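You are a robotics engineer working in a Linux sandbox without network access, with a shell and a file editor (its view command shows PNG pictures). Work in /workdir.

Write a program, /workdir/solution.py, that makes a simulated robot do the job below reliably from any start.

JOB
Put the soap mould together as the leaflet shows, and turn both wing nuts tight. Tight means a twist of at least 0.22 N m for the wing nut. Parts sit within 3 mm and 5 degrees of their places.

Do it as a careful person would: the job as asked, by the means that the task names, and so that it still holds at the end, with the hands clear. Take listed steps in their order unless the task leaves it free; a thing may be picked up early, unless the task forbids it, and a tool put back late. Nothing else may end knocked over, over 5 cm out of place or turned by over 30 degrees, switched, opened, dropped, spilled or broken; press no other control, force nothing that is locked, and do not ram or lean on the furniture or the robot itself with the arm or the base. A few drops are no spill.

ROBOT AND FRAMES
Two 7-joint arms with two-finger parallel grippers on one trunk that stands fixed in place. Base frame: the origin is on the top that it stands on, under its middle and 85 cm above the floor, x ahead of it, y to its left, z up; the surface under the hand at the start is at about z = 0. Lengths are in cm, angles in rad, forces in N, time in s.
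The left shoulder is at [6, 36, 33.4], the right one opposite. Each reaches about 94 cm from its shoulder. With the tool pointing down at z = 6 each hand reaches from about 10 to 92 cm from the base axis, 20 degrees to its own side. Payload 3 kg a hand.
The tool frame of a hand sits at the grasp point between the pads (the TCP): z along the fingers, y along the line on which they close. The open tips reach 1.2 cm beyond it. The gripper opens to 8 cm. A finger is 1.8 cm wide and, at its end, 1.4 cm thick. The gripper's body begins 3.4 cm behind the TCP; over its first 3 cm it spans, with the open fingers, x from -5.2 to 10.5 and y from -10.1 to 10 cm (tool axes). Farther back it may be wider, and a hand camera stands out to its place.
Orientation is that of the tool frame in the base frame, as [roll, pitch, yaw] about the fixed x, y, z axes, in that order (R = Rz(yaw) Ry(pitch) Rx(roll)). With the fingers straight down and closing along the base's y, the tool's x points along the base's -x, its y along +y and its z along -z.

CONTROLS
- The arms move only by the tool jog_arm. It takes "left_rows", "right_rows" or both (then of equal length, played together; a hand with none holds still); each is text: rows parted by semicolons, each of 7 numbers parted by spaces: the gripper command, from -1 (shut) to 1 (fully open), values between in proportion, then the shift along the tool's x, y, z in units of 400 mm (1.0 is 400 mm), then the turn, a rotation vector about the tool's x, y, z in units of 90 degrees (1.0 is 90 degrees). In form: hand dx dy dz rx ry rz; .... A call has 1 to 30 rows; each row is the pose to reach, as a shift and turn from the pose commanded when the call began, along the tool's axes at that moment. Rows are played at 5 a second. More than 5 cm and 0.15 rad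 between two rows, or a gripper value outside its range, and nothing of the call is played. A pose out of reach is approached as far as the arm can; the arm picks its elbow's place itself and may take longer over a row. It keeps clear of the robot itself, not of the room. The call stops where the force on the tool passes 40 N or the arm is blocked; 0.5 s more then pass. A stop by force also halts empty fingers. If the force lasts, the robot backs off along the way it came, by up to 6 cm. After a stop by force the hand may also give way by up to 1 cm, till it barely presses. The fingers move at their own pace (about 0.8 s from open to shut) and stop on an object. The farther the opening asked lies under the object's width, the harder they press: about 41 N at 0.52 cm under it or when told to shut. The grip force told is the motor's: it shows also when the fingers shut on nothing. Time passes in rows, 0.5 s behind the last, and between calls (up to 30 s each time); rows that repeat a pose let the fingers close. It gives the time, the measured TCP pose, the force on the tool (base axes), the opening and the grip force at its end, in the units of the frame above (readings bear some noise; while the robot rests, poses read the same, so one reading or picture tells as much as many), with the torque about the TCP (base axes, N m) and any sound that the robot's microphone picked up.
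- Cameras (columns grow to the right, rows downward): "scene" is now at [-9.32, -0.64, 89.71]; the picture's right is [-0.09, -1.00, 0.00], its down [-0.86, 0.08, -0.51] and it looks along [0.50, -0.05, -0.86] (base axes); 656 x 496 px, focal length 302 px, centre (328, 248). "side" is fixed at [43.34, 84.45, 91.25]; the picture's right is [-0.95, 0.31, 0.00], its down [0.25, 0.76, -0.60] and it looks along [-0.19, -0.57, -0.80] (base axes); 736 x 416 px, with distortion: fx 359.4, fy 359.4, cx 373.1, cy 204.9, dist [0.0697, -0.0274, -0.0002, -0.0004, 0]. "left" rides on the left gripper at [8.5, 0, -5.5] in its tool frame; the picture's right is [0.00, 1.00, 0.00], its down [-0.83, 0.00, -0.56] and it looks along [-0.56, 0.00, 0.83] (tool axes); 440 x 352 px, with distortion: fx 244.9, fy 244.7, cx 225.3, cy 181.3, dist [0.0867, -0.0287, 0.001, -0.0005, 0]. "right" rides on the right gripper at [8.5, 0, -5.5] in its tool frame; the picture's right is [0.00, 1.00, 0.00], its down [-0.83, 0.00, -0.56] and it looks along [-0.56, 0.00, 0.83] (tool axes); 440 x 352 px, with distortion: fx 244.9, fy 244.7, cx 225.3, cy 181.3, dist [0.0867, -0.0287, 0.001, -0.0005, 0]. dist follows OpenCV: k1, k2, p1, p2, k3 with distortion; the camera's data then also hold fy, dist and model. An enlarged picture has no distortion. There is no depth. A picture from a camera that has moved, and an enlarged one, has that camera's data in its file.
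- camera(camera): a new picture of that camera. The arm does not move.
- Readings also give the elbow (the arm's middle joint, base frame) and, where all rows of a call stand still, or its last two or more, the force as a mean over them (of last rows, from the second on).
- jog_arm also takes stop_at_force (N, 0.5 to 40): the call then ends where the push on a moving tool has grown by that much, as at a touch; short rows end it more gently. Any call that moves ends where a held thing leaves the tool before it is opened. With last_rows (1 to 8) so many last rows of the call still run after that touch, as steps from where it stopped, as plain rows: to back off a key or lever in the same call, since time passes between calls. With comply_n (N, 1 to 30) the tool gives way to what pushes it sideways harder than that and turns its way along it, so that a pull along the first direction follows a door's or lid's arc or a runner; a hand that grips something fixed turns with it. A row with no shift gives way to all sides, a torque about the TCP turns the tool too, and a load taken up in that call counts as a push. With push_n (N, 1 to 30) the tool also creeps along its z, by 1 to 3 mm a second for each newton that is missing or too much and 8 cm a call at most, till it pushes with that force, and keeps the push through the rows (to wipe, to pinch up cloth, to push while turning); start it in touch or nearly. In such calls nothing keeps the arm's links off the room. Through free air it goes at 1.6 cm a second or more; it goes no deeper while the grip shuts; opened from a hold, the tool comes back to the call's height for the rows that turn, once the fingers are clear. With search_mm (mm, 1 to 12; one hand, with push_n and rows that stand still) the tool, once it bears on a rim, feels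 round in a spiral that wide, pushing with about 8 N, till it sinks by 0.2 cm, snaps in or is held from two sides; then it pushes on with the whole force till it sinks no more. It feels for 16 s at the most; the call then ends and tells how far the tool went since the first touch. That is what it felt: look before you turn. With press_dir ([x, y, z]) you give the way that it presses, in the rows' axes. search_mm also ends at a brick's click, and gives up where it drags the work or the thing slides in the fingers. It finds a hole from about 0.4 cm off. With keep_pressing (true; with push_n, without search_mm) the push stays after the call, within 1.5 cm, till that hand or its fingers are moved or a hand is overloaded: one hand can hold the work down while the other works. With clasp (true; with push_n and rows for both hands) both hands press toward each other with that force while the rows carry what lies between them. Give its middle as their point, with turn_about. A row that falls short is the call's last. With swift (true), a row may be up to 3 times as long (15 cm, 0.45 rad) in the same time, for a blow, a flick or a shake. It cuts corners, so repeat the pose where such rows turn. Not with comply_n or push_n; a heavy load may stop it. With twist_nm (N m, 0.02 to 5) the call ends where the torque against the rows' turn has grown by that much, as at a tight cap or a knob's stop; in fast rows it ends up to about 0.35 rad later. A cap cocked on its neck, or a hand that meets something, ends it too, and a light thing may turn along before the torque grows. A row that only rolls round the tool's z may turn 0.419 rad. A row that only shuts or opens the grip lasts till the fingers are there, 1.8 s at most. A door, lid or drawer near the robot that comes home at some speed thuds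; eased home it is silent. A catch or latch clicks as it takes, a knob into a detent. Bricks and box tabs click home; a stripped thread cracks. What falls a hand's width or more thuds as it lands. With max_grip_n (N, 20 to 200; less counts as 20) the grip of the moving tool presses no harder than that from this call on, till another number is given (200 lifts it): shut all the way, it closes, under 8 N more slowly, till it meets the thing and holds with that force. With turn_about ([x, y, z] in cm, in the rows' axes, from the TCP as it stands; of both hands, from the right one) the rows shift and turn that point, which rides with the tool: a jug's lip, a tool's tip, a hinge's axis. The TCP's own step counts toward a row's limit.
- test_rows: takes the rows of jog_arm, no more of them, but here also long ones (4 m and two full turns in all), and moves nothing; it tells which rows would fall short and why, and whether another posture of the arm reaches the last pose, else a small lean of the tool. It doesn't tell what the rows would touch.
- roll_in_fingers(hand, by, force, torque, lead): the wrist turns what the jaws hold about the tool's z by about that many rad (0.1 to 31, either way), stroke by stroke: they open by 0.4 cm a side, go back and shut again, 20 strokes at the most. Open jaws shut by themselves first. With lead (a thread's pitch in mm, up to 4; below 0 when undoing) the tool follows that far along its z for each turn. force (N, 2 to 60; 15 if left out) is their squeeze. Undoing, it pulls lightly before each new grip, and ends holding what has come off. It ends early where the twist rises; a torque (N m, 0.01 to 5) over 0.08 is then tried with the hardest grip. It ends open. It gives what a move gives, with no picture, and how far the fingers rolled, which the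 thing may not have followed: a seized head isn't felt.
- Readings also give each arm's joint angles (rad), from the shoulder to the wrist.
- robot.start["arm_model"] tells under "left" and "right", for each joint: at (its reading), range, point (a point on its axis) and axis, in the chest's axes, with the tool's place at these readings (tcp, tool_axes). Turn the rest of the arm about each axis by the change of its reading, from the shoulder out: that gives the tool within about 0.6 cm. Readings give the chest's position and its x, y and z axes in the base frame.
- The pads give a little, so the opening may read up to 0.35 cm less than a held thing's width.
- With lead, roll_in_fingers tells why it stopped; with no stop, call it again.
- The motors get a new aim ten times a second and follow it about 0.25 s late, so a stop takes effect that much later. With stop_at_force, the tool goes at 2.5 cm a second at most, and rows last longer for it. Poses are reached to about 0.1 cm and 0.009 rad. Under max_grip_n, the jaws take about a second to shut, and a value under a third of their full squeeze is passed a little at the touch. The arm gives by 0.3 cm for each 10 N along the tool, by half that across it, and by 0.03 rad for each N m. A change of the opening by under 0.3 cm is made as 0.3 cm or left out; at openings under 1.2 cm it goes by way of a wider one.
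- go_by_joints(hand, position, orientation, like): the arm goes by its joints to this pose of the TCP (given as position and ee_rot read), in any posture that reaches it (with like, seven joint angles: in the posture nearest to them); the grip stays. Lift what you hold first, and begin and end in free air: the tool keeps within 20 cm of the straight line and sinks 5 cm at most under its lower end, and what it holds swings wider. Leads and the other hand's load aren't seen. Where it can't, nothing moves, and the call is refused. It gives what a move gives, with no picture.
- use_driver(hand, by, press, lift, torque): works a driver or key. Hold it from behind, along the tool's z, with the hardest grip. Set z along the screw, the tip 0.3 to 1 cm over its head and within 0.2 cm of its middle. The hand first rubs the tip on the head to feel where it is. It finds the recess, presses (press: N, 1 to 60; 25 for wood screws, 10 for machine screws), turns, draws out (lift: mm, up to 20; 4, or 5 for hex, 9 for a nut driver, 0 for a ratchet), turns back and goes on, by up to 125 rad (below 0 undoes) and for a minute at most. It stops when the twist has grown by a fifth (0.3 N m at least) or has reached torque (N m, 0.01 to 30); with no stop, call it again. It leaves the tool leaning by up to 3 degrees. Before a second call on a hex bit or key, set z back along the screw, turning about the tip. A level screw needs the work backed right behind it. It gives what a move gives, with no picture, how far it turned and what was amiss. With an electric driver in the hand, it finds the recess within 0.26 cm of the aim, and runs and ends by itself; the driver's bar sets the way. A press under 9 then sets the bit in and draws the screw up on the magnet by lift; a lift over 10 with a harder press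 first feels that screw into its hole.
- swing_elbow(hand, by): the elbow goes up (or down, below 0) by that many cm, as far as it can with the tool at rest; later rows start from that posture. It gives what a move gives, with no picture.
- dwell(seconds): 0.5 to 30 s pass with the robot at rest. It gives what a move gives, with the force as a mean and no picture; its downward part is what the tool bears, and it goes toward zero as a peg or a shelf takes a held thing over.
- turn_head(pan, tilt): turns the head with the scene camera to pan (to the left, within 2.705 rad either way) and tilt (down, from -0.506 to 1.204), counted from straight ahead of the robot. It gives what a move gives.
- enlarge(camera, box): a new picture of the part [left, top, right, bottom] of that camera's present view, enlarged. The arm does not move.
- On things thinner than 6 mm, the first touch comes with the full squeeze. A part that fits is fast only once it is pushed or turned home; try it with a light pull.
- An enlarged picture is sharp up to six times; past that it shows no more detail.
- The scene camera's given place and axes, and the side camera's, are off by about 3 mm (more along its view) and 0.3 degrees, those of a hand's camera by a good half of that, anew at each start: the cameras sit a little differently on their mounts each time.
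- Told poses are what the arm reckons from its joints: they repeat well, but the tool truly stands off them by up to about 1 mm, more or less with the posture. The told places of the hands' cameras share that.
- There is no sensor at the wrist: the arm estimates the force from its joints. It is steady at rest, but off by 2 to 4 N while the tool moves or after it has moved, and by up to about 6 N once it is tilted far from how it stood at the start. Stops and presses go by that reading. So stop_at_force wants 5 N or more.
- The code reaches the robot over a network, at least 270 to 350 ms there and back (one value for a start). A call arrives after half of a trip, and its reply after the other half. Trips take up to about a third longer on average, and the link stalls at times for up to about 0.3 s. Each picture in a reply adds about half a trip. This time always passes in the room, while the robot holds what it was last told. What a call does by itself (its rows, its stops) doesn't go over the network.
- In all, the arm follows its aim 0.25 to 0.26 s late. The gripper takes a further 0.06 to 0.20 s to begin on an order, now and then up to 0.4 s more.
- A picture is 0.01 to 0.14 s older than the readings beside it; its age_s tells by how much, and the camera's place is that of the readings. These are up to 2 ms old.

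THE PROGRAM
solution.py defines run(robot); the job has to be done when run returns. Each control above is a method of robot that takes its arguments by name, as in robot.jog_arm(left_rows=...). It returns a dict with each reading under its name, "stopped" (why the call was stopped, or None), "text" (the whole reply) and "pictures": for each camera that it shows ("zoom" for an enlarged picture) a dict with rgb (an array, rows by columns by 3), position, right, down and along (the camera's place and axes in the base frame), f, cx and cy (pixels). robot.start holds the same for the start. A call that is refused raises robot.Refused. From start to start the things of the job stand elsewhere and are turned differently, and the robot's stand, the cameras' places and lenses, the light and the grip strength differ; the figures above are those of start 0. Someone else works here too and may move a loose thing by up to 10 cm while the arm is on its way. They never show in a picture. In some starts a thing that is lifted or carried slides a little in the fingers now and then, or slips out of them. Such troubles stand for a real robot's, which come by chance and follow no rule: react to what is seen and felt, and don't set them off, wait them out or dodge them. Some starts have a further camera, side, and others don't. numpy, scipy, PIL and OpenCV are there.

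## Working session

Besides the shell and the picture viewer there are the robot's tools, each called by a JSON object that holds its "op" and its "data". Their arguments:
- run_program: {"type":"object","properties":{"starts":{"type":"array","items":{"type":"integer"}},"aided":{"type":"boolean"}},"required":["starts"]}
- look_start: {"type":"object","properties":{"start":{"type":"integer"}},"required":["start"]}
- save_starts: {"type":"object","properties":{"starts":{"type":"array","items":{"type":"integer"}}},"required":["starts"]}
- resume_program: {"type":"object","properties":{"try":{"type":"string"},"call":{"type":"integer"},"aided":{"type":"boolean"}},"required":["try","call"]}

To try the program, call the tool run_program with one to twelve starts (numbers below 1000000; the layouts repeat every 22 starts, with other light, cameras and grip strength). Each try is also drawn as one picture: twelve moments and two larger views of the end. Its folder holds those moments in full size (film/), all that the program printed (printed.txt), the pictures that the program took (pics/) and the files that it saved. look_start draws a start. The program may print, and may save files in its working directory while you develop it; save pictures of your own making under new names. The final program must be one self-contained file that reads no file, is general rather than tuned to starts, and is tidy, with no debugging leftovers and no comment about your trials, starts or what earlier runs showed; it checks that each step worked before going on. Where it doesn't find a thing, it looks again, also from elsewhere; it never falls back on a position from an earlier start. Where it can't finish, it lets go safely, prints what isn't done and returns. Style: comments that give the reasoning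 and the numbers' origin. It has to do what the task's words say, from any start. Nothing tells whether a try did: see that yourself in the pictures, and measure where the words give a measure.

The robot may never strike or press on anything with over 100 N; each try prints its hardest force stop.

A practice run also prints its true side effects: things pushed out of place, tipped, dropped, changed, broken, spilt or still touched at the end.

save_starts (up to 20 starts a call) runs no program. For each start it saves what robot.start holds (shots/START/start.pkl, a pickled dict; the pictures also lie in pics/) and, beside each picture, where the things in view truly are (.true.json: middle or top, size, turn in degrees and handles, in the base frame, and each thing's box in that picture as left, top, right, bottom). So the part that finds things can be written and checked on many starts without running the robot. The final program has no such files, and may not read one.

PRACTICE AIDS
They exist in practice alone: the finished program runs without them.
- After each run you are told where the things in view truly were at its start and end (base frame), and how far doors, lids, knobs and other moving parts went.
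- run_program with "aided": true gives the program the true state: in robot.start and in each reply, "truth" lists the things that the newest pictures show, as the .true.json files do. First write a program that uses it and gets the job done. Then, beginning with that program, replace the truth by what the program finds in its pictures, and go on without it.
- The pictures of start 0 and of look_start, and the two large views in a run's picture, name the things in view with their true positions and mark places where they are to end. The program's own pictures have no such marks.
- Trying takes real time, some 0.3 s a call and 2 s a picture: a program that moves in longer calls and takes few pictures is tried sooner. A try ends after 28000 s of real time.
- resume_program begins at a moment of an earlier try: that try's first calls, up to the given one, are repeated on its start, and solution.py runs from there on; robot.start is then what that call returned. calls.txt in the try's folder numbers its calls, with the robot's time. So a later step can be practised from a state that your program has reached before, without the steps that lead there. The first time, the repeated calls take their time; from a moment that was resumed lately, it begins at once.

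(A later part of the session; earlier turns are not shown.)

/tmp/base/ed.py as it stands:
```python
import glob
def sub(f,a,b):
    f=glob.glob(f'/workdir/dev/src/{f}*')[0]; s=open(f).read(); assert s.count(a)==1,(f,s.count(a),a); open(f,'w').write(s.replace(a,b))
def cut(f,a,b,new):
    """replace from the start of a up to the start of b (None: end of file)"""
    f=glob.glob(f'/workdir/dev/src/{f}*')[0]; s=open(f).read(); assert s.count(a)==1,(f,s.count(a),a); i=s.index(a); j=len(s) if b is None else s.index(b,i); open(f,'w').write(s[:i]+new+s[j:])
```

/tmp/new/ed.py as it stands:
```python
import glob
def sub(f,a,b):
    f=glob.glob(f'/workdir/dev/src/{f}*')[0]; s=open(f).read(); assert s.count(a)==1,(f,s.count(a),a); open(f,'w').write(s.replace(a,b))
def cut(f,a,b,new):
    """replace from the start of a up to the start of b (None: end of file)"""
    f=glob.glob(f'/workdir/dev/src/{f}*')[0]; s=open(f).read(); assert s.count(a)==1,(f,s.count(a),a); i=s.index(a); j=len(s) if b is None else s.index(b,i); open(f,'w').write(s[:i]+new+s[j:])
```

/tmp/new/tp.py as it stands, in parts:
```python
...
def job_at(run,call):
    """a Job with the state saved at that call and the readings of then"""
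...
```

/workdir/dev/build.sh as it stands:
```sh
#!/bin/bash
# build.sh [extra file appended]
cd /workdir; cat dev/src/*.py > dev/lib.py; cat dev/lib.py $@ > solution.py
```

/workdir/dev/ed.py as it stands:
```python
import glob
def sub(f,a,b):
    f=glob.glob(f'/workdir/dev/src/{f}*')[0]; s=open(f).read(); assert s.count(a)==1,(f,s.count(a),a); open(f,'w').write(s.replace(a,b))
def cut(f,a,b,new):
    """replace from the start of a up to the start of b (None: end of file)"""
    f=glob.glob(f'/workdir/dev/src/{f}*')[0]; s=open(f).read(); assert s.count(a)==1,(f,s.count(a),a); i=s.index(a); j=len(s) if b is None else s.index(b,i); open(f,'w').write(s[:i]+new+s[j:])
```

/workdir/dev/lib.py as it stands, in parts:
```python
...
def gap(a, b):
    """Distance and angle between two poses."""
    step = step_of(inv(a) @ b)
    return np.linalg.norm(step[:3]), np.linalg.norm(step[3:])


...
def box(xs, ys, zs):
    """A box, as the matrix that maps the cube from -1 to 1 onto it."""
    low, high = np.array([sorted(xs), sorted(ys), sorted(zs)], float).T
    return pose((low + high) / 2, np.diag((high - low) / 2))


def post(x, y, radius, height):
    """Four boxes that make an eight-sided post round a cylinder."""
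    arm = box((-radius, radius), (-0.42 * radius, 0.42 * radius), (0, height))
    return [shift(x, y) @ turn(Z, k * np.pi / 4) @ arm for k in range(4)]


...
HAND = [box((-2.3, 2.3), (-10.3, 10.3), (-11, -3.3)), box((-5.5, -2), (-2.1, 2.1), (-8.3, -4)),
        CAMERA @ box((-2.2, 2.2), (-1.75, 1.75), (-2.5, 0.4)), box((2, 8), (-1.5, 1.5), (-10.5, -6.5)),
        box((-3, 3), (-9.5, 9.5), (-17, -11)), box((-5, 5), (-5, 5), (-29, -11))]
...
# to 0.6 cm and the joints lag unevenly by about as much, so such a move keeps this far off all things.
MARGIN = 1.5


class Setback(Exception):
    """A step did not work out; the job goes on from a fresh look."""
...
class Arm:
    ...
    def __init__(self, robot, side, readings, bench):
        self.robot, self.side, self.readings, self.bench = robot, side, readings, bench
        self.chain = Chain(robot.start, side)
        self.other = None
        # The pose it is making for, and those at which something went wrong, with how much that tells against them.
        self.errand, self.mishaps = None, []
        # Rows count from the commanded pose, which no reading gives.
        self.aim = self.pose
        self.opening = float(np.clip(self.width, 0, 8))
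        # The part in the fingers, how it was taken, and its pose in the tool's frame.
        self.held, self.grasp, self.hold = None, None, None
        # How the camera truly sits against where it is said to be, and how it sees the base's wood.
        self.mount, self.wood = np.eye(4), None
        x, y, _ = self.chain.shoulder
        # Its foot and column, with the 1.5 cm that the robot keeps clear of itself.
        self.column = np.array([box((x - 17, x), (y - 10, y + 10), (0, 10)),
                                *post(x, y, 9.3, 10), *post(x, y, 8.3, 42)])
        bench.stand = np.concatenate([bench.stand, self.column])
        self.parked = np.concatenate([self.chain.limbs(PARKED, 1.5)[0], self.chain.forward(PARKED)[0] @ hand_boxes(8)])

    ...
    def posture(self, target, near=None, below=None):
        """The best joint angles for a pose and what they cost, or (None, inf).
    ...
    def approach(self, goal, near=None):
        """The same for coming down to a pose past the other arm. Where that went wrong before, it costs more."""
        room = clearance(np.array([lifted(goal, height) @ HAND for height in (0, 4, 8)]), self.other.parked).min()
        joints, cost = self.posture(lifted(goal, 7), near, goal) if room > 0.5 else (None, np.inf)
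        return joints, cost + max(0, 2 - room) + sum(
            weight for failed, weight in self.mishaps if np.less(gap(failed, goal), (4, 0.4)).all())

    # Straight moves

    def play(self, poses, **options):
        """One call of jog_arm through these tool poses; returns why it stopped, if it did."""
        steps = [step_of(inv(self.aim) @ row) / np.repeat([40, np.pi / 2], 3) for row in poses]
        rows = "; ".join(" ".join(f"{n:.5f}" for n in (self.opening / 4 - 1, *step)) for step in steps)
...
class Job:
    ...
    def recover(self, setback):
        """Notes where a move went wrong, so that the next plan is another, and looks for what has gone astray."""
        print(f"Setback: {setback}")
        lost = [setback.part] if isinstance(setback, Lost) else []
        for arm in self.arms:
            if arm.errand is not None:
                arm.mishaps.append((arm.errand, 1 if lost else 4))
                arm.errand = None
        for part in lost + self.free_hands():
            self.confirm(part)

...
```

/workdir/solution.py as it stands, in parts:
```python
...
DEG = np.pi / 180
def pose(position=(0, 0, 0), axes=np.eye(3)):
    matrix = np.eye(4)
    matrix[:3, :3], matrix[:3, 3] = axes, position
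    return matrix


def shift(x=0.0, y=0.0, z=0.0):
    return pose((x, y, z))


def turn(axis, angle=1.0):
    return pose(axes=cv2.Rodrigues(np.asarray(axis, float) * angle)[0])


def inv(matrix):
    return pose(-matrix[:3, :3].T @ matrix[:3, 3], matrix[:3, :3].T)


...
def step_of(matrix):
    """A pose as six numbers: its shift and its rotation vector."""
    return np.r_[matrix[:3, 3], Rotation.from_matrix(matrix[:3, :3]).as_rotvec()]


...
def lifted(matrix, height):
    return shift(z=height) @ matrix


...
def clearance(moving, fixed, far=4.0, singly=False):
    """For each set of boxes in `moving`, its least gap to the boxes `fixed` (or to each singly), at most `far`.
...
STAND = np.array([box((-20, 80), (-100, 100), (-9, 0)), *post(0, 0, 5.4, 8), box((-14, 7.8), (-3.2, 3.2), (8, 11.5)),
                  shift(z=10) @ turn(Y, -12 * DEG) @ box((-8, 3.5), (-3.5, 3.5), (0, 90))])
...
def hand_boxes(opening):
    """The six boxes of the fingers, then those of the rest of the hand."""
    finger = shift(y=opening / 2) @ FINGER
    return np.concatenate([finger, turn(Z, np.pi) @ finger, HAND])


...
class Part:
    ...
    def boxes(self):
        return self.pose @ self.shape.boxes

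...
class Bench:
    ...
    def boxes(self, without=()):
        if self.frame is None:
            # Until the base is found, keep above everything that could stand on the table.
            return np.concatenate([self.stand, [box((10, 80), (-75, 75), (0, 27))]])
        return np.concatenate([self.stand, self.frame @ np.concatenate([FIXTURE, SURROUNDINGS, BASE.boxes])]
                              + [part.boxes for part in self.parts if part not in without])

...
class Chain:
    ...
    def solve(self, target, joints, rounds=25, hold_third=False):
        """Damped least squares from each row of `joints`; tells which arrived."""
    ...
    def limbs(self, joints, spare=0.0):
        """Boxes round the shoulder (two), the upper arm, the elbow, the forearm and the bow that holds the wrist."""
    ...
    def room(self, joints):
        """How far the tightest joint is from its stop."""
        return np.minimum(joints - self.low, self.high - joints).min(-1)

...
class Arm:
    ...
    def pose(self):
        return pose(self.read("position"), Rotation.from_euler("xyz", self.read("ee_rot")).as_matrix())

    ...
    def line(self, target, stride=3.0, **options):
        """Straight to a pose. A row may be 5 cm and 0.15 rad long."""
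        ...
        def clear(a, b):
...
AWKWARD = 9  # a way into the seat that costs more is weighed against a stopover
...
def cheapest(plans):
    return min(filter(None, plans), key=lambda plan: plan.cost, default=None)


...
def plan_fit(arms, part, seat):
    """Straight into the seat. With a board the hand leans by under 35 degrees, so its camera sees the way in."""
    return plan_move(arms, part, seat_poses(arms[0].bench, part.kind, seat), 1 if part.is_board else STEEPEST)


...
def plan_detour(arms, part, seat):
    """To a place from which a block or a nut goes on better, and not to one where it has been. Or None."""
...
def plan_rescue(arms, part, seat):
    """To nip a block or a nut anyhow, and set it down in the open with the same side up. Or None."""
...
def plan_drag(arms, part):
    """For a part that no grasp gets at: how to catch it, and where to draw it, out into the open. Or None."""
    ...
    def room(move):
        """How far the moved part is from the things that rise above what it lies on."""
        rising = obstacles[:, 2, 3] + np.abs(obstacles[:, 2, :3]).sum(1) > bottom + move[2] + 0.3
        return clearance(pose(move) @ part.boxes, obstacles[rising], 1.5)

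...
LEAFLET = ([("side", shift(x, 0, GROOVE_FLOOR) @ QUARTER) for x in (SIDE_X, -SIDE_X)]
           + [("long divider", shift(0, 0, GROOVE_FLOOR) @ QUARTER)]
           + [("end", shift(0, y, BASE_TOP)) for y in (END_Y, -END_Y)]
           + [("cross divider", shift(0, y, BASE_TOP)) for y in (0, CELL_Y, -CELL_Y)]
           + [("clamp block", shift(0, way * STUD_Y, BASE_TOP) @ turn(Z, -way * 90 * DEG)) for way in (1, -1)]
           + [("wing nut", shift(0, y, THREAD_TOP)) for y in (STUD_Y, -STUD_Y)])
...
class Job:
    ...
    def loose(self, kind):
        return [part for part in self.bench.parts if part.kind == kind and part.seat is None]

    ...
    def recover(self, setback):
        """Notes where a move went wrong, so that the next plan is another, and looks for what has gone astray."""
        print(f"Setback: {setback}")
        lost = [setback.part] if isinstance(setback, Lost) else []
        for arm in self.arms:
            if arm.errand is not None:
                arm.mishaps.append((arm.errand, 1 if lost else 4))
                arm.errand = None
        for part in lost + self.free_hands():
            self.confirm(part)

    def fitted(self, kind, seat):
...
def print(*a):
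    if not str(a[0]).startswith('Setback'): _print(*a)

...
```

```bash
cd /workdir && dev/build.sh; for r in 053_start181; do echo == $r; P="plan_fit|plan_detour|take |set_down|REFUSED|SETBACK|drag" W=220 dev/lg $r | grep -E "nut|REFUSED|SETB" | tail -14; done; awk '$1>=400 && $1<=440' runs/053_start181/log.txt | cut -c1-200; ls runs/052_start181/pics | tail -12; cat runs/052_start181/pics/405_zoom.json
```

```text
== 053_start181
 268 467.3 take left nut c15.9 at[-0.36 0.99 0.73] w1.46 tilt 4->4 from [-12.47 -7.12 1.73] r[90. 16. -7.9] to [-13. -13.97 1.73] r[90. 16. 0.1]
 287 524.2 take left nut c11.9 at[-0.21 0.73 1.78] w4.05 tilt 30->-30 from [-12.97 -14.1 1.73] r[90. 16. -0.4] to [-13. -15.52 1.33] r[ 29. 7.9 166.1]
 307 572.3 take left nut c1.1 at[0. 0.03 1.95] w4.10 tilt 10->10 from [-12.99 -15.49 0.93] r[ -0. 0. 159.5] to [ 0. 11.45 8.7 ] r[ 0. 0. -90.]
 402 756.5 take left nut c13.5 at[-0.27 1.21 0.59] w1.40 tilt -20->-20 from [-17.84 -24.68 0.83] r[ 90. 16. 171.4] to [-13.52 -21.9 1.73] r[ 90. 16. 150.1]
 420 799.2 take left nut c10.7 at[-0.21 0.73 1.98] w4.05 tilt 40->-30 from [-13.48 -21.94 1.73] r[ 90. 16. 157.8] to [-12.65 -21. 1.2 ] r[ 19.3 5.4 -105. ]
 429 824.0 REFUSED go_by_joints it found no way there; nothing moved
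 441 845.3 take left nut c0.1 at[0. 0. 1.95] w4.10 tilt 0->0 from [-12.69 -20.93 0.93] r[ 0. 0. -106.6] to [ 0. -11.45 8.7 ] r[ 0. 0. -120.]
 400  754.8   . jog l [36.78  9.64 10.1 ] F [-0.2  0.4 -0.8] M [-0.09 -0.23 -0.25] w 5.41   
 401  756.5   . jog l [36.79  9.64 13.1 ] F [-0.9 -0.1 -0.8] M [-0.12 -0.09 -0.09] w 5.41   
 402  756.5   fit_pose -> MOULD 0.70 [-0.02 -0.01  0.04] r[ 0.1 -0.   0.1] moved [-0.02 -0.01  0.04  0.08 -0.    0.1 ] 0.1s
 402  756.5   fit_pose -> MOULD 0.71 [-0.01  0.01  0.04] r[ 0.2 -0.   0.1] moved [-0.01  0.01  0.04  0.18 -0.02  0.14] 0.1s
 402  756.5   fit_pose -> MOULD 0.71 [0.   0.03 0.04] r[ 0.3 -0.   0.2] moved [ 0.    0.03  0.04  0.3  -0.05  0.18] 0.1s
 402  756.5   fit_pose -> wing nut 0.75 [-0.04 11.44  8.08] r[ 0.2 -0.1 31. ] moved [ 0.    0.01 -0.12 -0.03  0.04  3.34] 0.0s
 402  756.5   fit_pose -> wing nut 0.49 [-0.05 11.44  8.09] r[ 0.2 -0.1 16. ] moved [-0.    0.01 -0.11 -0.12 -0.02  3.29] 0.0s
 402  756.5   fit_pose -> wing nut 0.47 [-0.04 11.44  8.08] r[ 0.2 -0.2 41.7] moved [-0.    0.   -0.11  0.03 -0.   -0.92] 0.0s
 402  756.5   fit_pose -> wing nut 0.38 [-0.05 11.44  8.87] r[ 0.5 -0.2 31.4] moved [-0.    0.01  0.07  0.23 -0.02  3.74] 0.0s
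 402  756.5   fit_pose -> wing nut 0.25 [-0.04 11.44  8.65] r[ 0.2 -0.1 15.3] moved [-0.    0.01 -0.14 -0.05 -0.    2.68] 0.0s
 402  756.5   fit_pose -> wing nut 0.31 [-0.04 11.45  8.54] r[ 0.2 -0.2 40.9] moved [ 0.01  0.01 -0.26 -0.02  0.08 -1.73] 0.0s
 402  756.5 fit_next STATE wing nut [  0.   -11.45   8.7 ]
 402  756.5   plan_detour -> NONE 5.7s
 402  756.5   plan_rescue -> c13.5 6.5s
 402  756.5   take left wing nut c13.5 at[-0.27  1.21  0.59] w1.40 tilt -20->-20 from [-17.84 -24.68   0.83] r[ 90.   16.  171.4] to [-13.52 -21.9    1.73] r[ 90.   16.  150.1]
 403  771.0     . jog l [36.79  9.64 13.1 ] F [-1.  -0.2 -0.8] M [-0.1  -0.09 -0.11] w 2.21   
 404  773.5     . go_ l [ 18.88 -25.83   6.98] F [-0.4 -0.7  1.3] M [-0.13 -0.31  0.02] w 2.21   
 405  773.5     fit_pose -> wing nut 0.65 [-17.84 -24.64   0.82] r[ 90.1  16.6 172.3] moved [-0.   -0.    0.04 -0.2   0.87 -0.63] 0.0s
 406  776.2     . jog l [ 18.91 -25.81   4.56] F [-0.3  0.7  2. ] M [-0.19 -0.15  0.16] w 2.21 {'stop_at_force': 8}  
 407  778.0     . jog l [ 18.87 -25.77   2.54] F [-1.1  1.4  1.3] M [-0.16 -0.24  0.07] w 2.21 {'stop_at_force': 8}  
 408  780.7     . jog l [ 18.86 -25.76   1.87] F [-1.1  0.1  1.2] M [-0.05 -0.29 -0.02] w 2.21 {'stop_at_force': 14}  
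 409  782.4     . jog l [ 18.86 -25.77   1.92] F [-1.3 -0.3  2.2] M [-0.01 -0.29 -0.12] w 1.17   
 410  783.8     . jog l [ 18.81 -25.77   4.81] F [-0.8 -0.8 -1.4] M [-0.09 -0.24 -0.22] w 1.17   
 410  783.8   set_down [-13.52 -21.9    1.73] r[ 90.   16.  150.1]
 411  785.3     . go_ l [ 23.47 -23.08   5.81] F [-0.3 -1.  -0.2] M [ 0.11 -0.14 -0.14] w 1.17   
 412  787.2     . jog l [ 23.45 -23.08   3.77] F [-0.2 -1.9 -1.3] M [ 0.21 -0.14 -0.13] w 1.17   
 413  789.0     . jog l [ 23.44 -23.1    2.81] F [ 0.6 -1.7 -1. ] M [0.12 0.16 0.04] w 1.17 {'stop_at_force': 5} stopped in row 5 (left hand): TOUCH; the c 
 413  789.0     lower -> 0.04 0.0s
 414  790.2     . jog l [ 23.4  -23.08   2.92] F [ 0.4 -2.3 -2.1] M [0.26 0.04 0.05] w 1.17   
 415  791.6     . jog l [ 23.41 -23.09   2.92] F [ 0.4 -2.4 -1.8] M [0.27 0.05 0.05] w 2.19   
 416  793.2     . jog l [ 23.43 -23.14   7.92] F [ 0.   0.9 -1.8] M [-0.24 -0.03 -0.06] w 2.19   
 417  795.0   . go_ l [ 24.01 -22.72  12.54] F [-1.3  1.  -0.1] M [-0.19  0.   -0.15] w 2.19   
 419  799.2   . go_ l [ 29.83 -19.62  11.45] F [-2.   0.2  0.7] M [-0.04 -0.16 -0.08] w 2.19   
 420  799.2   recognise wing nut [ 23.71 -22.74   1.85]
 420  799.2   recognise -> 0.68 [-13.49 -21.94   1.55] r[ 89.8  16.5 157.7] 0.8s
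 420  799.2 fit_next STATE wing nut [  0.   -11.45   8.7 ]
 420  799.2   plan_detour -> c10.7 6.2s
 420  799.2   take left wing nut c10.7 at[-0.21  0.73  1.98] w4.05 tilt 40->-30 from [-13.48 -21.94   1.73] r[ 90.   16.  157.8] to [-12.65 -21.     1.2 ] r[  19.3    5.4 -105. ]
 421  808.4     . jog l [ 29.83 -19.61  11.44] F [-1.9 -0.2  0.8] M [ 0.02 -0.17 -0.07] w 4.88   
 422  811.7     . go_ l [ 24.05 -21.84   7.5 ] F [-1.3 -0.8  1.2] M [ 0.08 -0.48 -0.1 ] w 4.88   
 423  811.7     fit_pose -> wing nut 0.63 [-13.44 -21.8    1.73] r[ 90.1  15.9 157.5] moved [ 0.02  0.01  0.15  0.15 -0.24  0.07] 0.0s
 424  814.4     . jog l [ 24.04 -21.72   4.95] F [-2.7 -1.4  2.3] M [-0.02 -0.54  0.  ] w 4.88 {'stop_at_force': 8}  
 425  816.4     . jog l [ 24.01 -21.76   3.08] F [-2.2 -1.   1.2] M [ 0.18 -0.69 -0.04] w 4.88 {'stop_at_force': 8}  
 426  819.2     . jog l [ 24.02 -21.68   2.42] F [-3.4  0.2  5.8] M [ 0.15 -0.63 -0.01] w 4.88 {'stop_at_force': 14}  
 427  821.3     . jog l [ 24.06 -21.71   2.42] F [-2.9  0.   5.8] M [ 0.21 -0.52 -0.08] w 3.98   
 428  822.7     . jog l [ 24.07 -21.66   4.24] F [-3.5 -1.4 -1.1] M [ 0.09 -0.67  0.06] w 3.98   
 428  822.7   set_down [-12.65 -21.     1.2 ] r[  19.3    5.4 -105. ]
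 429  824.0     . go_ l [ 24.04 -21.59   8.22] F [-2.6 -1.8 -1.6] M [-0.15 -0.51 -0.03] w 3.98   
 429  824.0     REFUSED go_by_joints it found no way there; nothing moved
 430  825.9     . go_ l [ 24.08 -21.58  18.28] F [-1.6 -2.7  0.3] M [ 0.11 -0.43 -0.06] w 3.98   
 431  832.6     . go_ l [ 24.08 -22.79   6.25] F [-1.3 -0.9  0.8] M [ 0.   -0.42 -0.05] w 3.98   
 432  832.6     fit_pose -> wing nut 0.61 [-12.62 -20.99   4.02] r[  19.     5.3 -105.1] moved [-0.04 -0.05 -0.12 -0.45 -0.25 -0.07] 0.0s
 432  832.6     fit_pose -> wing nut 0.67 [-12.8  -20.99   3.97] r[  14.7    4.4 -105.2] moved [ 0.02 -0.23 -0.1  -4.71 -1.19  0.12] 0.0s
 432  832.6     fit_pose -> wing nut 0.77 [-12.57 -20.95   3.95] r[  21.1    6.1 -104.5] moved [-0.08 -0.03 -0.2   1.58  0.7   0.17] 0.0s
 432  832.6     look_at_hold -> [-0.09  0.   -0.22  1.55  0.7   0.17] 0.0s
 433  835.0     . jog l [ 24.05 -22.79   4.53] F [-1.1 -1.3  0.8] M [ 0.02 -0.31 -0.08] w 3.98   
 434  836.8     . jog l [ 24.03 -22.84   3.4 ] F [-0.8 -0.2  1.2] M [ 0.1  -0.2  -0.08] w 3.98 {'stop_at_force': 5} stopped in row 5 (left hand): TOUCH; the c 
 434  836.8     lower -> -0.10 0.0s
 435  838.0     . jog l [ 24.06 -22.84   3.63] F [-0.8 -1.1 -0.4] M [ 0.14 -0.34 -0.22] w 3.98   
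 436  839.5     . jog l [ 24.06 -22.84   3.62] F [-0.8 -1.1 -0.2] M [ 0.15 -0.35 -0.23] w 4.88   
 437  841.1     . jog l [ 24.09 -22.83   8.61] F [-0.8  0.2 -0.8] M [-0.13 -0.01 -0.05] w 4.88   
 438  842.9   . go_ l [ 23.96 -22.79  13.01] F [-1.4  0.9 -0.2] M [-0.29 -0.11 -0.1 ] w 4.88   
 440  845.3   . go_ l [ 19.89 -17.03  11.86] F [-0.8 -0.4 -0.4] M [ 0.02 -0.34 -0.06] w 4.88   
368_zoom.json
368_zoom.png
370_zoom.json
370_zoom.png
375_zoom.json
375_zoom.png
378_zoom.json
378_zoom.png
452_zoom.json
452_zoom.png
456_zoom.json
456_zoom.pngcat: runs/052_start181/pics/405_zoom.json: No such file or directory
```

```bash
cd /workdir && cat dev/src/*.py > /tmp/exp.py && cat >> /tmp/exp.py <<'EOF'


def run(robot):
    np.set_printoptions(suppress=True, precision=2, linewidth=200)
    job = Job(robot); a = job.left
    print(a.pose, a.joints, a.width, job.right.joints)
    for d in (0, 2, 4, 5):
        T = lifted(a.pose, -d); j = a.chain.solve(T, a.joints, hold_third=True)[0]
        print(d, 'hand', clearance(T @ a.boxes(), job.right.column, 9), 'forearm', clearance(a.chain.limbs(j)[0, 4:], job.right.column, 9), 'stand', clearance(a.chain.limbs(j)[0], STAND[1:], 9), clearance(T @ a.boxes(), STAND[1:], 9), 'room', a.chain.room(j))
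    rows = "; ".join(" ".join(f"{n:.5f}" for n in (a.opening / 4 - 1, *(step_of(inv(a.aim) @ lifted(a.aim, -d)) / np.repeat([40, np.pi / 2], 3)))) for d in (0.5, 1, 1.5, 2, 2.5, 3, 4, 5))
    print(robot.test_rows(left_rows=rows)['text'][:900])
    print(a.line(lifted(a.aim, -2.5), stride=0.5, stop_at_force=8)); print(a.readings['text'][:900])
    raise SystemError('experiment only')
EOF
cp /tmp/exp.py solution.py
```

```text
(no output)
```

{"op": "resume_program", "data": {"try": "052_start181", "call": 404}}

```text
start 181: the program crashed; ended at 759 s after 2 calls; force stops 0; side effects: none; picture: runs/054_start181/film.png
truly, at the start (base frame, cm): mould side middle [33.3, 23.8, 3.7], turned 0.0 degrees; mould side middle [33.3, 16.0, 3.7], turned 0.0 degrees; long divider middle [33.3, 19.9, 3.7], turned 0.0 degrees; mould end middle [35.3, -18.7, 3.4], turned 0.0 degrees; mould end middle [35.3, -22.0, 3.4], turned 0.0 degrees; cross divider middle [35.3, -24.9, 3.4], turned 0.0 degrees; cross divider middle [35.3, -27.6, 3.4], turned 0.0 degrees; cross divider middle [35.3, -30.3, 3.4], turned 0.0 degrees; clamp block middle [23.1, 8.1, 3.6], turned -90.0 degrees; clamp block middle [23.1, 0.1, 3.6], turned -90.0 degrees; wing nut middle [19.0, -25.4, 0.8], turned 171.0 degrees; wing nut middle [23.9, -10.0, 1.7], turned -8.0 degrees; stain spray trigger middle [50.3, 15.3, 18.3], turned to -0.0 degrees (shut 0.0, open 18.0); sprayer pump handle middle [63.0, 2.0, 24.1], slid to 0.0 (shut 0.0, open 9.0); stain spray middle [53.5, 15.8, 11.8], turned -170.0 degrees; battery charger plug middle [75.7, -24.0, 14.0], turned -90.0 degrees
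truly, at the end (base frame, cm): mould side middle [30.9, -1.7, 4.6], turned 89.0 degrees; mould side middle [42.5, -1.9, 4.6], turned -91.0 degrees; long divider middle [36.7, -1.8, 4.6], turned -91.0 degrees; mould end middle [36.9, 7.0, 4.9], turned 179.0 degrees; mould end middle [36.6, -10.6, 4.9], turned -1.0 degrees; cross divider middle [36.8, -1.8, 4.9], turned -1.0 degrees; cross divider middle [36.8, 2.4, 4.9], turned 0.0 degrees; cross divider middle [36.7, -6.1, 4.9], turned 179.0 degrees; clamp block middle [36.9, 9.0, 5.4], turned 90.0 degrees; clamp block middle [36.5, -12.5, 5.4], turned -90.0 degrees; wing nut middle [36.8, 9.6, 9.1], turned -112.0 degrees; soap flaker crank middle [29.3, -43.0, 9.8], turned to 0.0 degrees (shut 0.0, open 360.0); flake drawer middle [37.1, -43.0, 2.7], slid to 0.0 (shut 0.0, open 8.0); grater drum middle [38.0, -43.0, 13.5], turned to 0.0 degrees (shut 0.0, open 360.0); soap mould board middle [33.3, -3.0, 1.2], turned -90.0 degrees; mould base middle [36.7, -1.8, 5.3], turned -90.0 degrees
truly, parts that move: stain spray trigger turns from 0 (shut) to 18 (open) degrees: -0 at the start, -0 to -0 on the way, -0 at the end; sprayer pump handle slides from 0 (shut) to 90 (open) mm: 0 at the start, 0 to 0 on the way, 0 at the end; charger lid turns from 0 (shut) to 100 (open) degrees: -0 at the start, -0 to -0 on the way, -0 at the end; grater drum turns from 0 (shut) to 360 (open) degrees: 0 at the start, 0 to 0 on the way, 0 at the end; sprayer vent button slides from 0 (shut) to 4 (open) mm: -0 at the start, -0 to -0 on the way, -0 at the end; sprayer trigger button slides from 0 (shut) to 4 (open) mm: -0 at the start, -0 to -0 on the way, -0 at the end; soap flaker crank turns from 0 (shut) to 360 (open) degrees: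 0 at the start, 0 to 0 on the way, 0 at the end; softener pump slides from 0 (shut) to 13 (open) mm: -0 at the start, -0 to -0 on the way, -0 at the end
[[  0.99  -0.13  -0.07  19.06]
 [ -0.13  -0.99   0.01 -25.78]
 [ -0.07  -0.    -1.     8.23]
 [  0.     0.     0.     1.  ]] [ 0.97  0.66  0.4   1.87 -0.28  0.7  -1.76] 2.25 [ 0.26 -0.62 -0.98  2.11 -0.52  1.38 -0.83]
0 hand 1.253413748529642 forearm 3.3218208830759757 stand 7.879587710774144 9.0 room [1.07]
2 hand 0.33702593300675865 forearm 3.567609479346345 stand 7.853380366782005 9.0 room [1.03]
4 hand 0.33702593300675865 forearm 3.754046342146289 stand 7.867737159434629 9.0 room [0.98]
5 hand 0.33702593300675865 forearm 3.8679981168554924 stand 7.861507612251479 9.0 room [0.96]
left hand would fall short: row 4, 5, 6, 7, 8 (row 4: the arm would meet the robot's body; short by 0.5 cm and 0.0 rad; no clear posture reaches the last pose from here; it does with the tool turned by [-0.262, 0.035, 0.017] rad about the base axes)
the arm fell short
t: 759.3
left_position: [19.11, -25.76, 6.75]
left_ee_rot: [-3.141, 0.068, -0.133]
left_wrist_force: [1.3, -0.4, 0.7]
left_torque: [0.17, 0.01, -0.05]
left_gripper_width: 2.25
left_gripper_force: 0.1
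left_joint angles: [0.979, 0.689, 0.387, 1.862, -0.291, 0.677, -1.752]
left_elbow: [17.9, 12.71, 53.0]
left hand out of reach, approached as far as the arm can: row 4 (row 4: the arm would meet the robot's body; short by 0.5 cm and 0.0 rad)
right_position: [33.3, -75.37, 43.46]
right_ee_rot: [-3.093, 0.028, -2.857]
right_wrist_force: [-0.1, -1.0, 0.1]
right_torque: [0.05, 0.1, -0.05]
right_gripper_width: 3.4
right_gripper_force: 0.0
right_joint angles: [0.26, -0.621, -0.979, 2.107, -0.52, 1.379, -0.827]
right_elbow: [-6.4, -46.41, 61.8]
left joints allow a turn about the tool's z of: [0.0, -1.571]
chest position: [-0.01, -0.01, 33.4]
chest axes: [[1.0, 0.0, 0.0], [0.0, 1.0, 0.0], [0.0, 0.0, 
Traceback (most recent call last):
  File "solution.py", line 2304, in run
    raise SystemError('experiment only')
SystemError: experiment only
```

```bash
cd /workdir && cat > /tmp/edit.py <<'EOF'
from ed import *
sub('50','''        # Its foot and column, with the 1.5 cm that the robot keeps clear of itself.
        self.column = np.array([box((x - 17, x), (y - 10, y + 10), (0, 10)),
                                *post(x, y, 9.3, 10), *post(x, y, 8.3, 42)])''','''        # Its foot and column, with the 1.5 to 2 cm that the robot keeps clear of itself.
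        self.column = np.array([box((x - 17, x), (y - 10, y + 10), (0, 10)),
                                *post(x, y, 9.8, 10.5), *post(x, y, 8.3, 42)])''')
sub('50','''        """The same for coming down to a pose past the other arm. Where that went wrong before, it costs more."""
        room = clearance(np.array([lifted(goal, height) @ HAND for height in (0, 4, 8)]), self.other.parked).min()
        joints, cost = self.posture(lifted(goal, 7), near, goal) if room > 0.5 else (None, np.inf)
        return joints, cost + max(0, 2 - room) + sum(
            weight for failed, weight in self.mishaps if np.less(gap(failed, goal), (4, 0.4)).all())
''','''        """The same for coming down to a pose past the other arm.

        Where that went wrong before, it costs more; where the arm was held up twice, it is ruled out.
        """
        room = clearance(np.array([lifted(goal, height) @ HAND for height in (0, 4, 8)]), self.other.parked).min()
        doubt = sum(weight for failed, weight in self.mishaps if np.less(gap(failed, goal), (4, 0.4)).all())
        if room < 0.5 or doubt >= 2 * HELD_UP:
            return None, np.inf
        joints, cost = self.posture(lifted(goal, 7), near, goal)
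        return joints, cost + max(0, 2 - room) + doubt
''')
sub('50','''MARGIN = 1.5
''','''MARGIN = 1.5
# How much it tells against a pose that a part got away there, which may be chance, or that the arm was held up.
GOT_AWAY, HELD_UP = 1, 4
''')
sub('80','''                arm.mishaps.append((arm.errand, 1 if lost else 4))
                arm.errand = None
''','''                arm.mishaps.append((arm.errand, GOT_AWAY if lost else HELD_UP))
                arm.errand = None
''')
EOF
PYTHONPATH=dev:$PYTHONPATH python /tmp/edit.py; dev/build.sh; grep -n "mishaps\|errand" dev/src/*.py
```

```text
dev/src/50_arm.py:30:        self.errand, self.mishaps = None, []
dev/src/50_arm.py:119:        doubt = sum(weight for failed, weight in self.mishaps if np.less(gap(failed, goal), (4, 0.4)).all())
dev/src/50_arm.py:279:        target, self.errand = self.above(goal, height), goal
dev/src/80_job.py:118:        self.left.errand = self.right.errand = None
dev/src/80_job.py:168:            if arm.errand is not None:
dev/src/80_job.py:169:                arm.mishaps.append((arm.errand, GOT_AWAY if lost else HELD_UP))
dev/src/80_job.py:170:                arm.errand = None
```

```bash
cd /workdir && cat > /tmp/edit.py <<'EOF'
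from ed import *
sub('80','''        lost = [setback.part] if isinstance(setback, Lost) else []
        for arm in self.arms:
            if arm.errand is not None:
                arm.mishaps.append((arm.errand, GOT_AWAY if lost else HELD_UP))
                arm.errand = None
''','''        lost = [setback.part] if isinstance(setback, Lost) else []
        for arm in self.arms:
            if isinstance(setback, Stuck):
                arm.mishaps.clear()  # with no other way known, those that were ruled out get another chance
            elif arm.errand is not None:
                arm.mishaps.append((arm.errand, GOT_AWAY if lost or "left the tool" in str(setback) else HELD_UP))
            arm.errand = None
''')
EOF
PYTHONPATH=dev:$PYTHONPATH python /tmp/edit.py; dev/build.sh; awk 'length>120' solution.py | wc -l
cat > dev/g1.py <<'EOF'
from tp import *
import time
job=job_at('053_start181',402); b=job.bench; nut=job.loose('wing nut')[0]; seat=LEAFLET[-1][1]; p0=nut.pose.copy()
def choose():
    arms=job.arms
    plan=plan_fit(arms,nut,seat); how='fit'
    if plan is None or plan.cost>AWKWARD:
        d=plan_detour(arms,nut,seat)
        if d and d is cheapest([plan,d]): plan,how=d,'detour'
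    if not plan: plan,how=plan_rescue(arms,nut,seat),'rescue'
    if not plan: plan,how=plan_drag(arms,nut),'drag'
    return plan,how
for dx,dy,yaw in ((0,0,0),(.15,.1,0),(.3,.3,2),(0,0,-3)):
    nut.pose=shift(dx,dy)@pose(nut.middle)@turn(Z,yaw*DEG)@pose(-nut.middle)@p0
    for a in job.arms: a.mishaps.clear()
    for k in range(5):
        t=time.time(); plan,how=choose()
        if not plan: print(dx,dy,yaw,k,'none'); break
        T=nut.pose@plan.grasp.tool
        print(dx,dy,yaw,k,how,plan.arm.side,f'c{plan.cost:.1f} w{plan.grasp.width}',T[:3,3].round(1),Rotation.from_matrix(T[:3,:3]).as_euler('xyz',degrees=True).round(),f'col {clearance(T@hand_boxes(2.2),job.right.column):.2f} {time.time()-t:.0f}s',flush=True)
        plan.arm.mishaps.append((T,HELD_UP))
    nut.pose=p0
EOF
time dev/py dev/g1.py
```

```text
0
0 0 0 0 rescue left c13.5 w1.4 [ 18.9 -25.8   2. ] [180.  20.  -0.] col 2.04 22s
0 0 0 1 rescue left c13.8 w1.5 [ 20.6 -25.3   2.3] [180.   0.  15.] col 2.26 10s
0 0 0 2 rescue left c13.9 w1.3 [ 20.8 -25.1   2.3] [180.   0.  45.] col 2.89 11s
0 0 0 3 rescue left c14.1 w1.2 [ 18.8 -25.8   2.1] [180. -30. 172.] col 0.88 11s
0 0 0 4 rescue left c16.5 w1.5 [ 18.9 -25.8   2.6] [-180.  -40. -165.] col 1.71 12s
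0.15 0.1 0 0 rescue left c13.7 w1.5 [ 20.7 -25.2   2.3] [180.   0.  15.] col 2.44 10s
0.15 0.1 0 1 rescue left c13.9 w1.4 [ 19.  -25.7   2. ] [180.  20.  -0.] col 2.19 10s
0.15 0.1 0 2 rescue left c13.9 w1.3 [ 21.  -25.    2.3] [180.   0.  45.] col 3.07 11s
0.15 0.1 0 3 rescue left c14.3 w1.2 [ 19.  -25.7   2.1] [180. -30. 172.] col 1.06 11s
0.15 0.1 0 4 rescue left c16.5 w2.6 [ 19.6 -25.9   2.4] [180.  10.  68.] col 1.81 12s
0.3 0.3 2 0 detour left c17.3 w1.46 [ 19.4 -25.4   2.2] [180.   4.  -7.] col 0.37 5s
0.3 0.3 2 1 detour left c21.3 w1.46 [ 19.4 -25.4   2.2] [180.   4.  -7.] col 0.37 6s
0.3 0.3 2 2 rescue left c13.8 w1.4 [ 21.2 -24.8   2.3] [180.   0.  22.] col 2.80 11s
0.3 0.3 2 3 rescue left c14.3 w1.4 [ 19.2 -25.5   2.1] [180. -30. 180.] col 0.90 11s
0.3 0.3 2 4 rescue left c14.9 w2.5 [ 19.9 -25.2   2.3] [180.   0.  52.] col 1.99 11s
0 0 -3 0 rescue left c13.7 w1.5 [ 18.9 -25.8   2. ] [180.  20.  -0.] col 2.04 10s
0 0 -3 1 rescue left c13.8 w1.4 [ 20.9 -25.3   2.3] [180.   0.  15.] col 2.48 10s
0 0 -3 2 rescue left c14.2 w1.3 [ 18.8 -25.8   2.1] [180. -30. 172.] col 0.89 10s
0 0 -3 3 rescue left c14.1 w2.4 [ 19.6 -25.5   2.3] [180.   0.  45.] col 1.69 10s
0 0 -3 4 rescue left c16.6 w1.6 [ 18.9 -25.8   2.6] [-180.  -40. -165.] col 1.71 12s
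real	3m39.051s
user	3m35.554s
sys	0m2.107s
```

```bash
cd /workdir && dev/build.sh && python -c "import solution; print('ok')" && cp solution.py dev/solution_055.py && rm -rf dev/src_bak_055 && cp -r dev/src dev/src_bak_055; tail -5 solution.py
```

```text
ok
        print(f"Not done: {reason}. Steps left: {', '.join(job.steps_left()) or 'none known'}.")
        job.free_hands()
    for arm in job.arms:
        with contextlib.suppress(Setback):
            arm.park()
```

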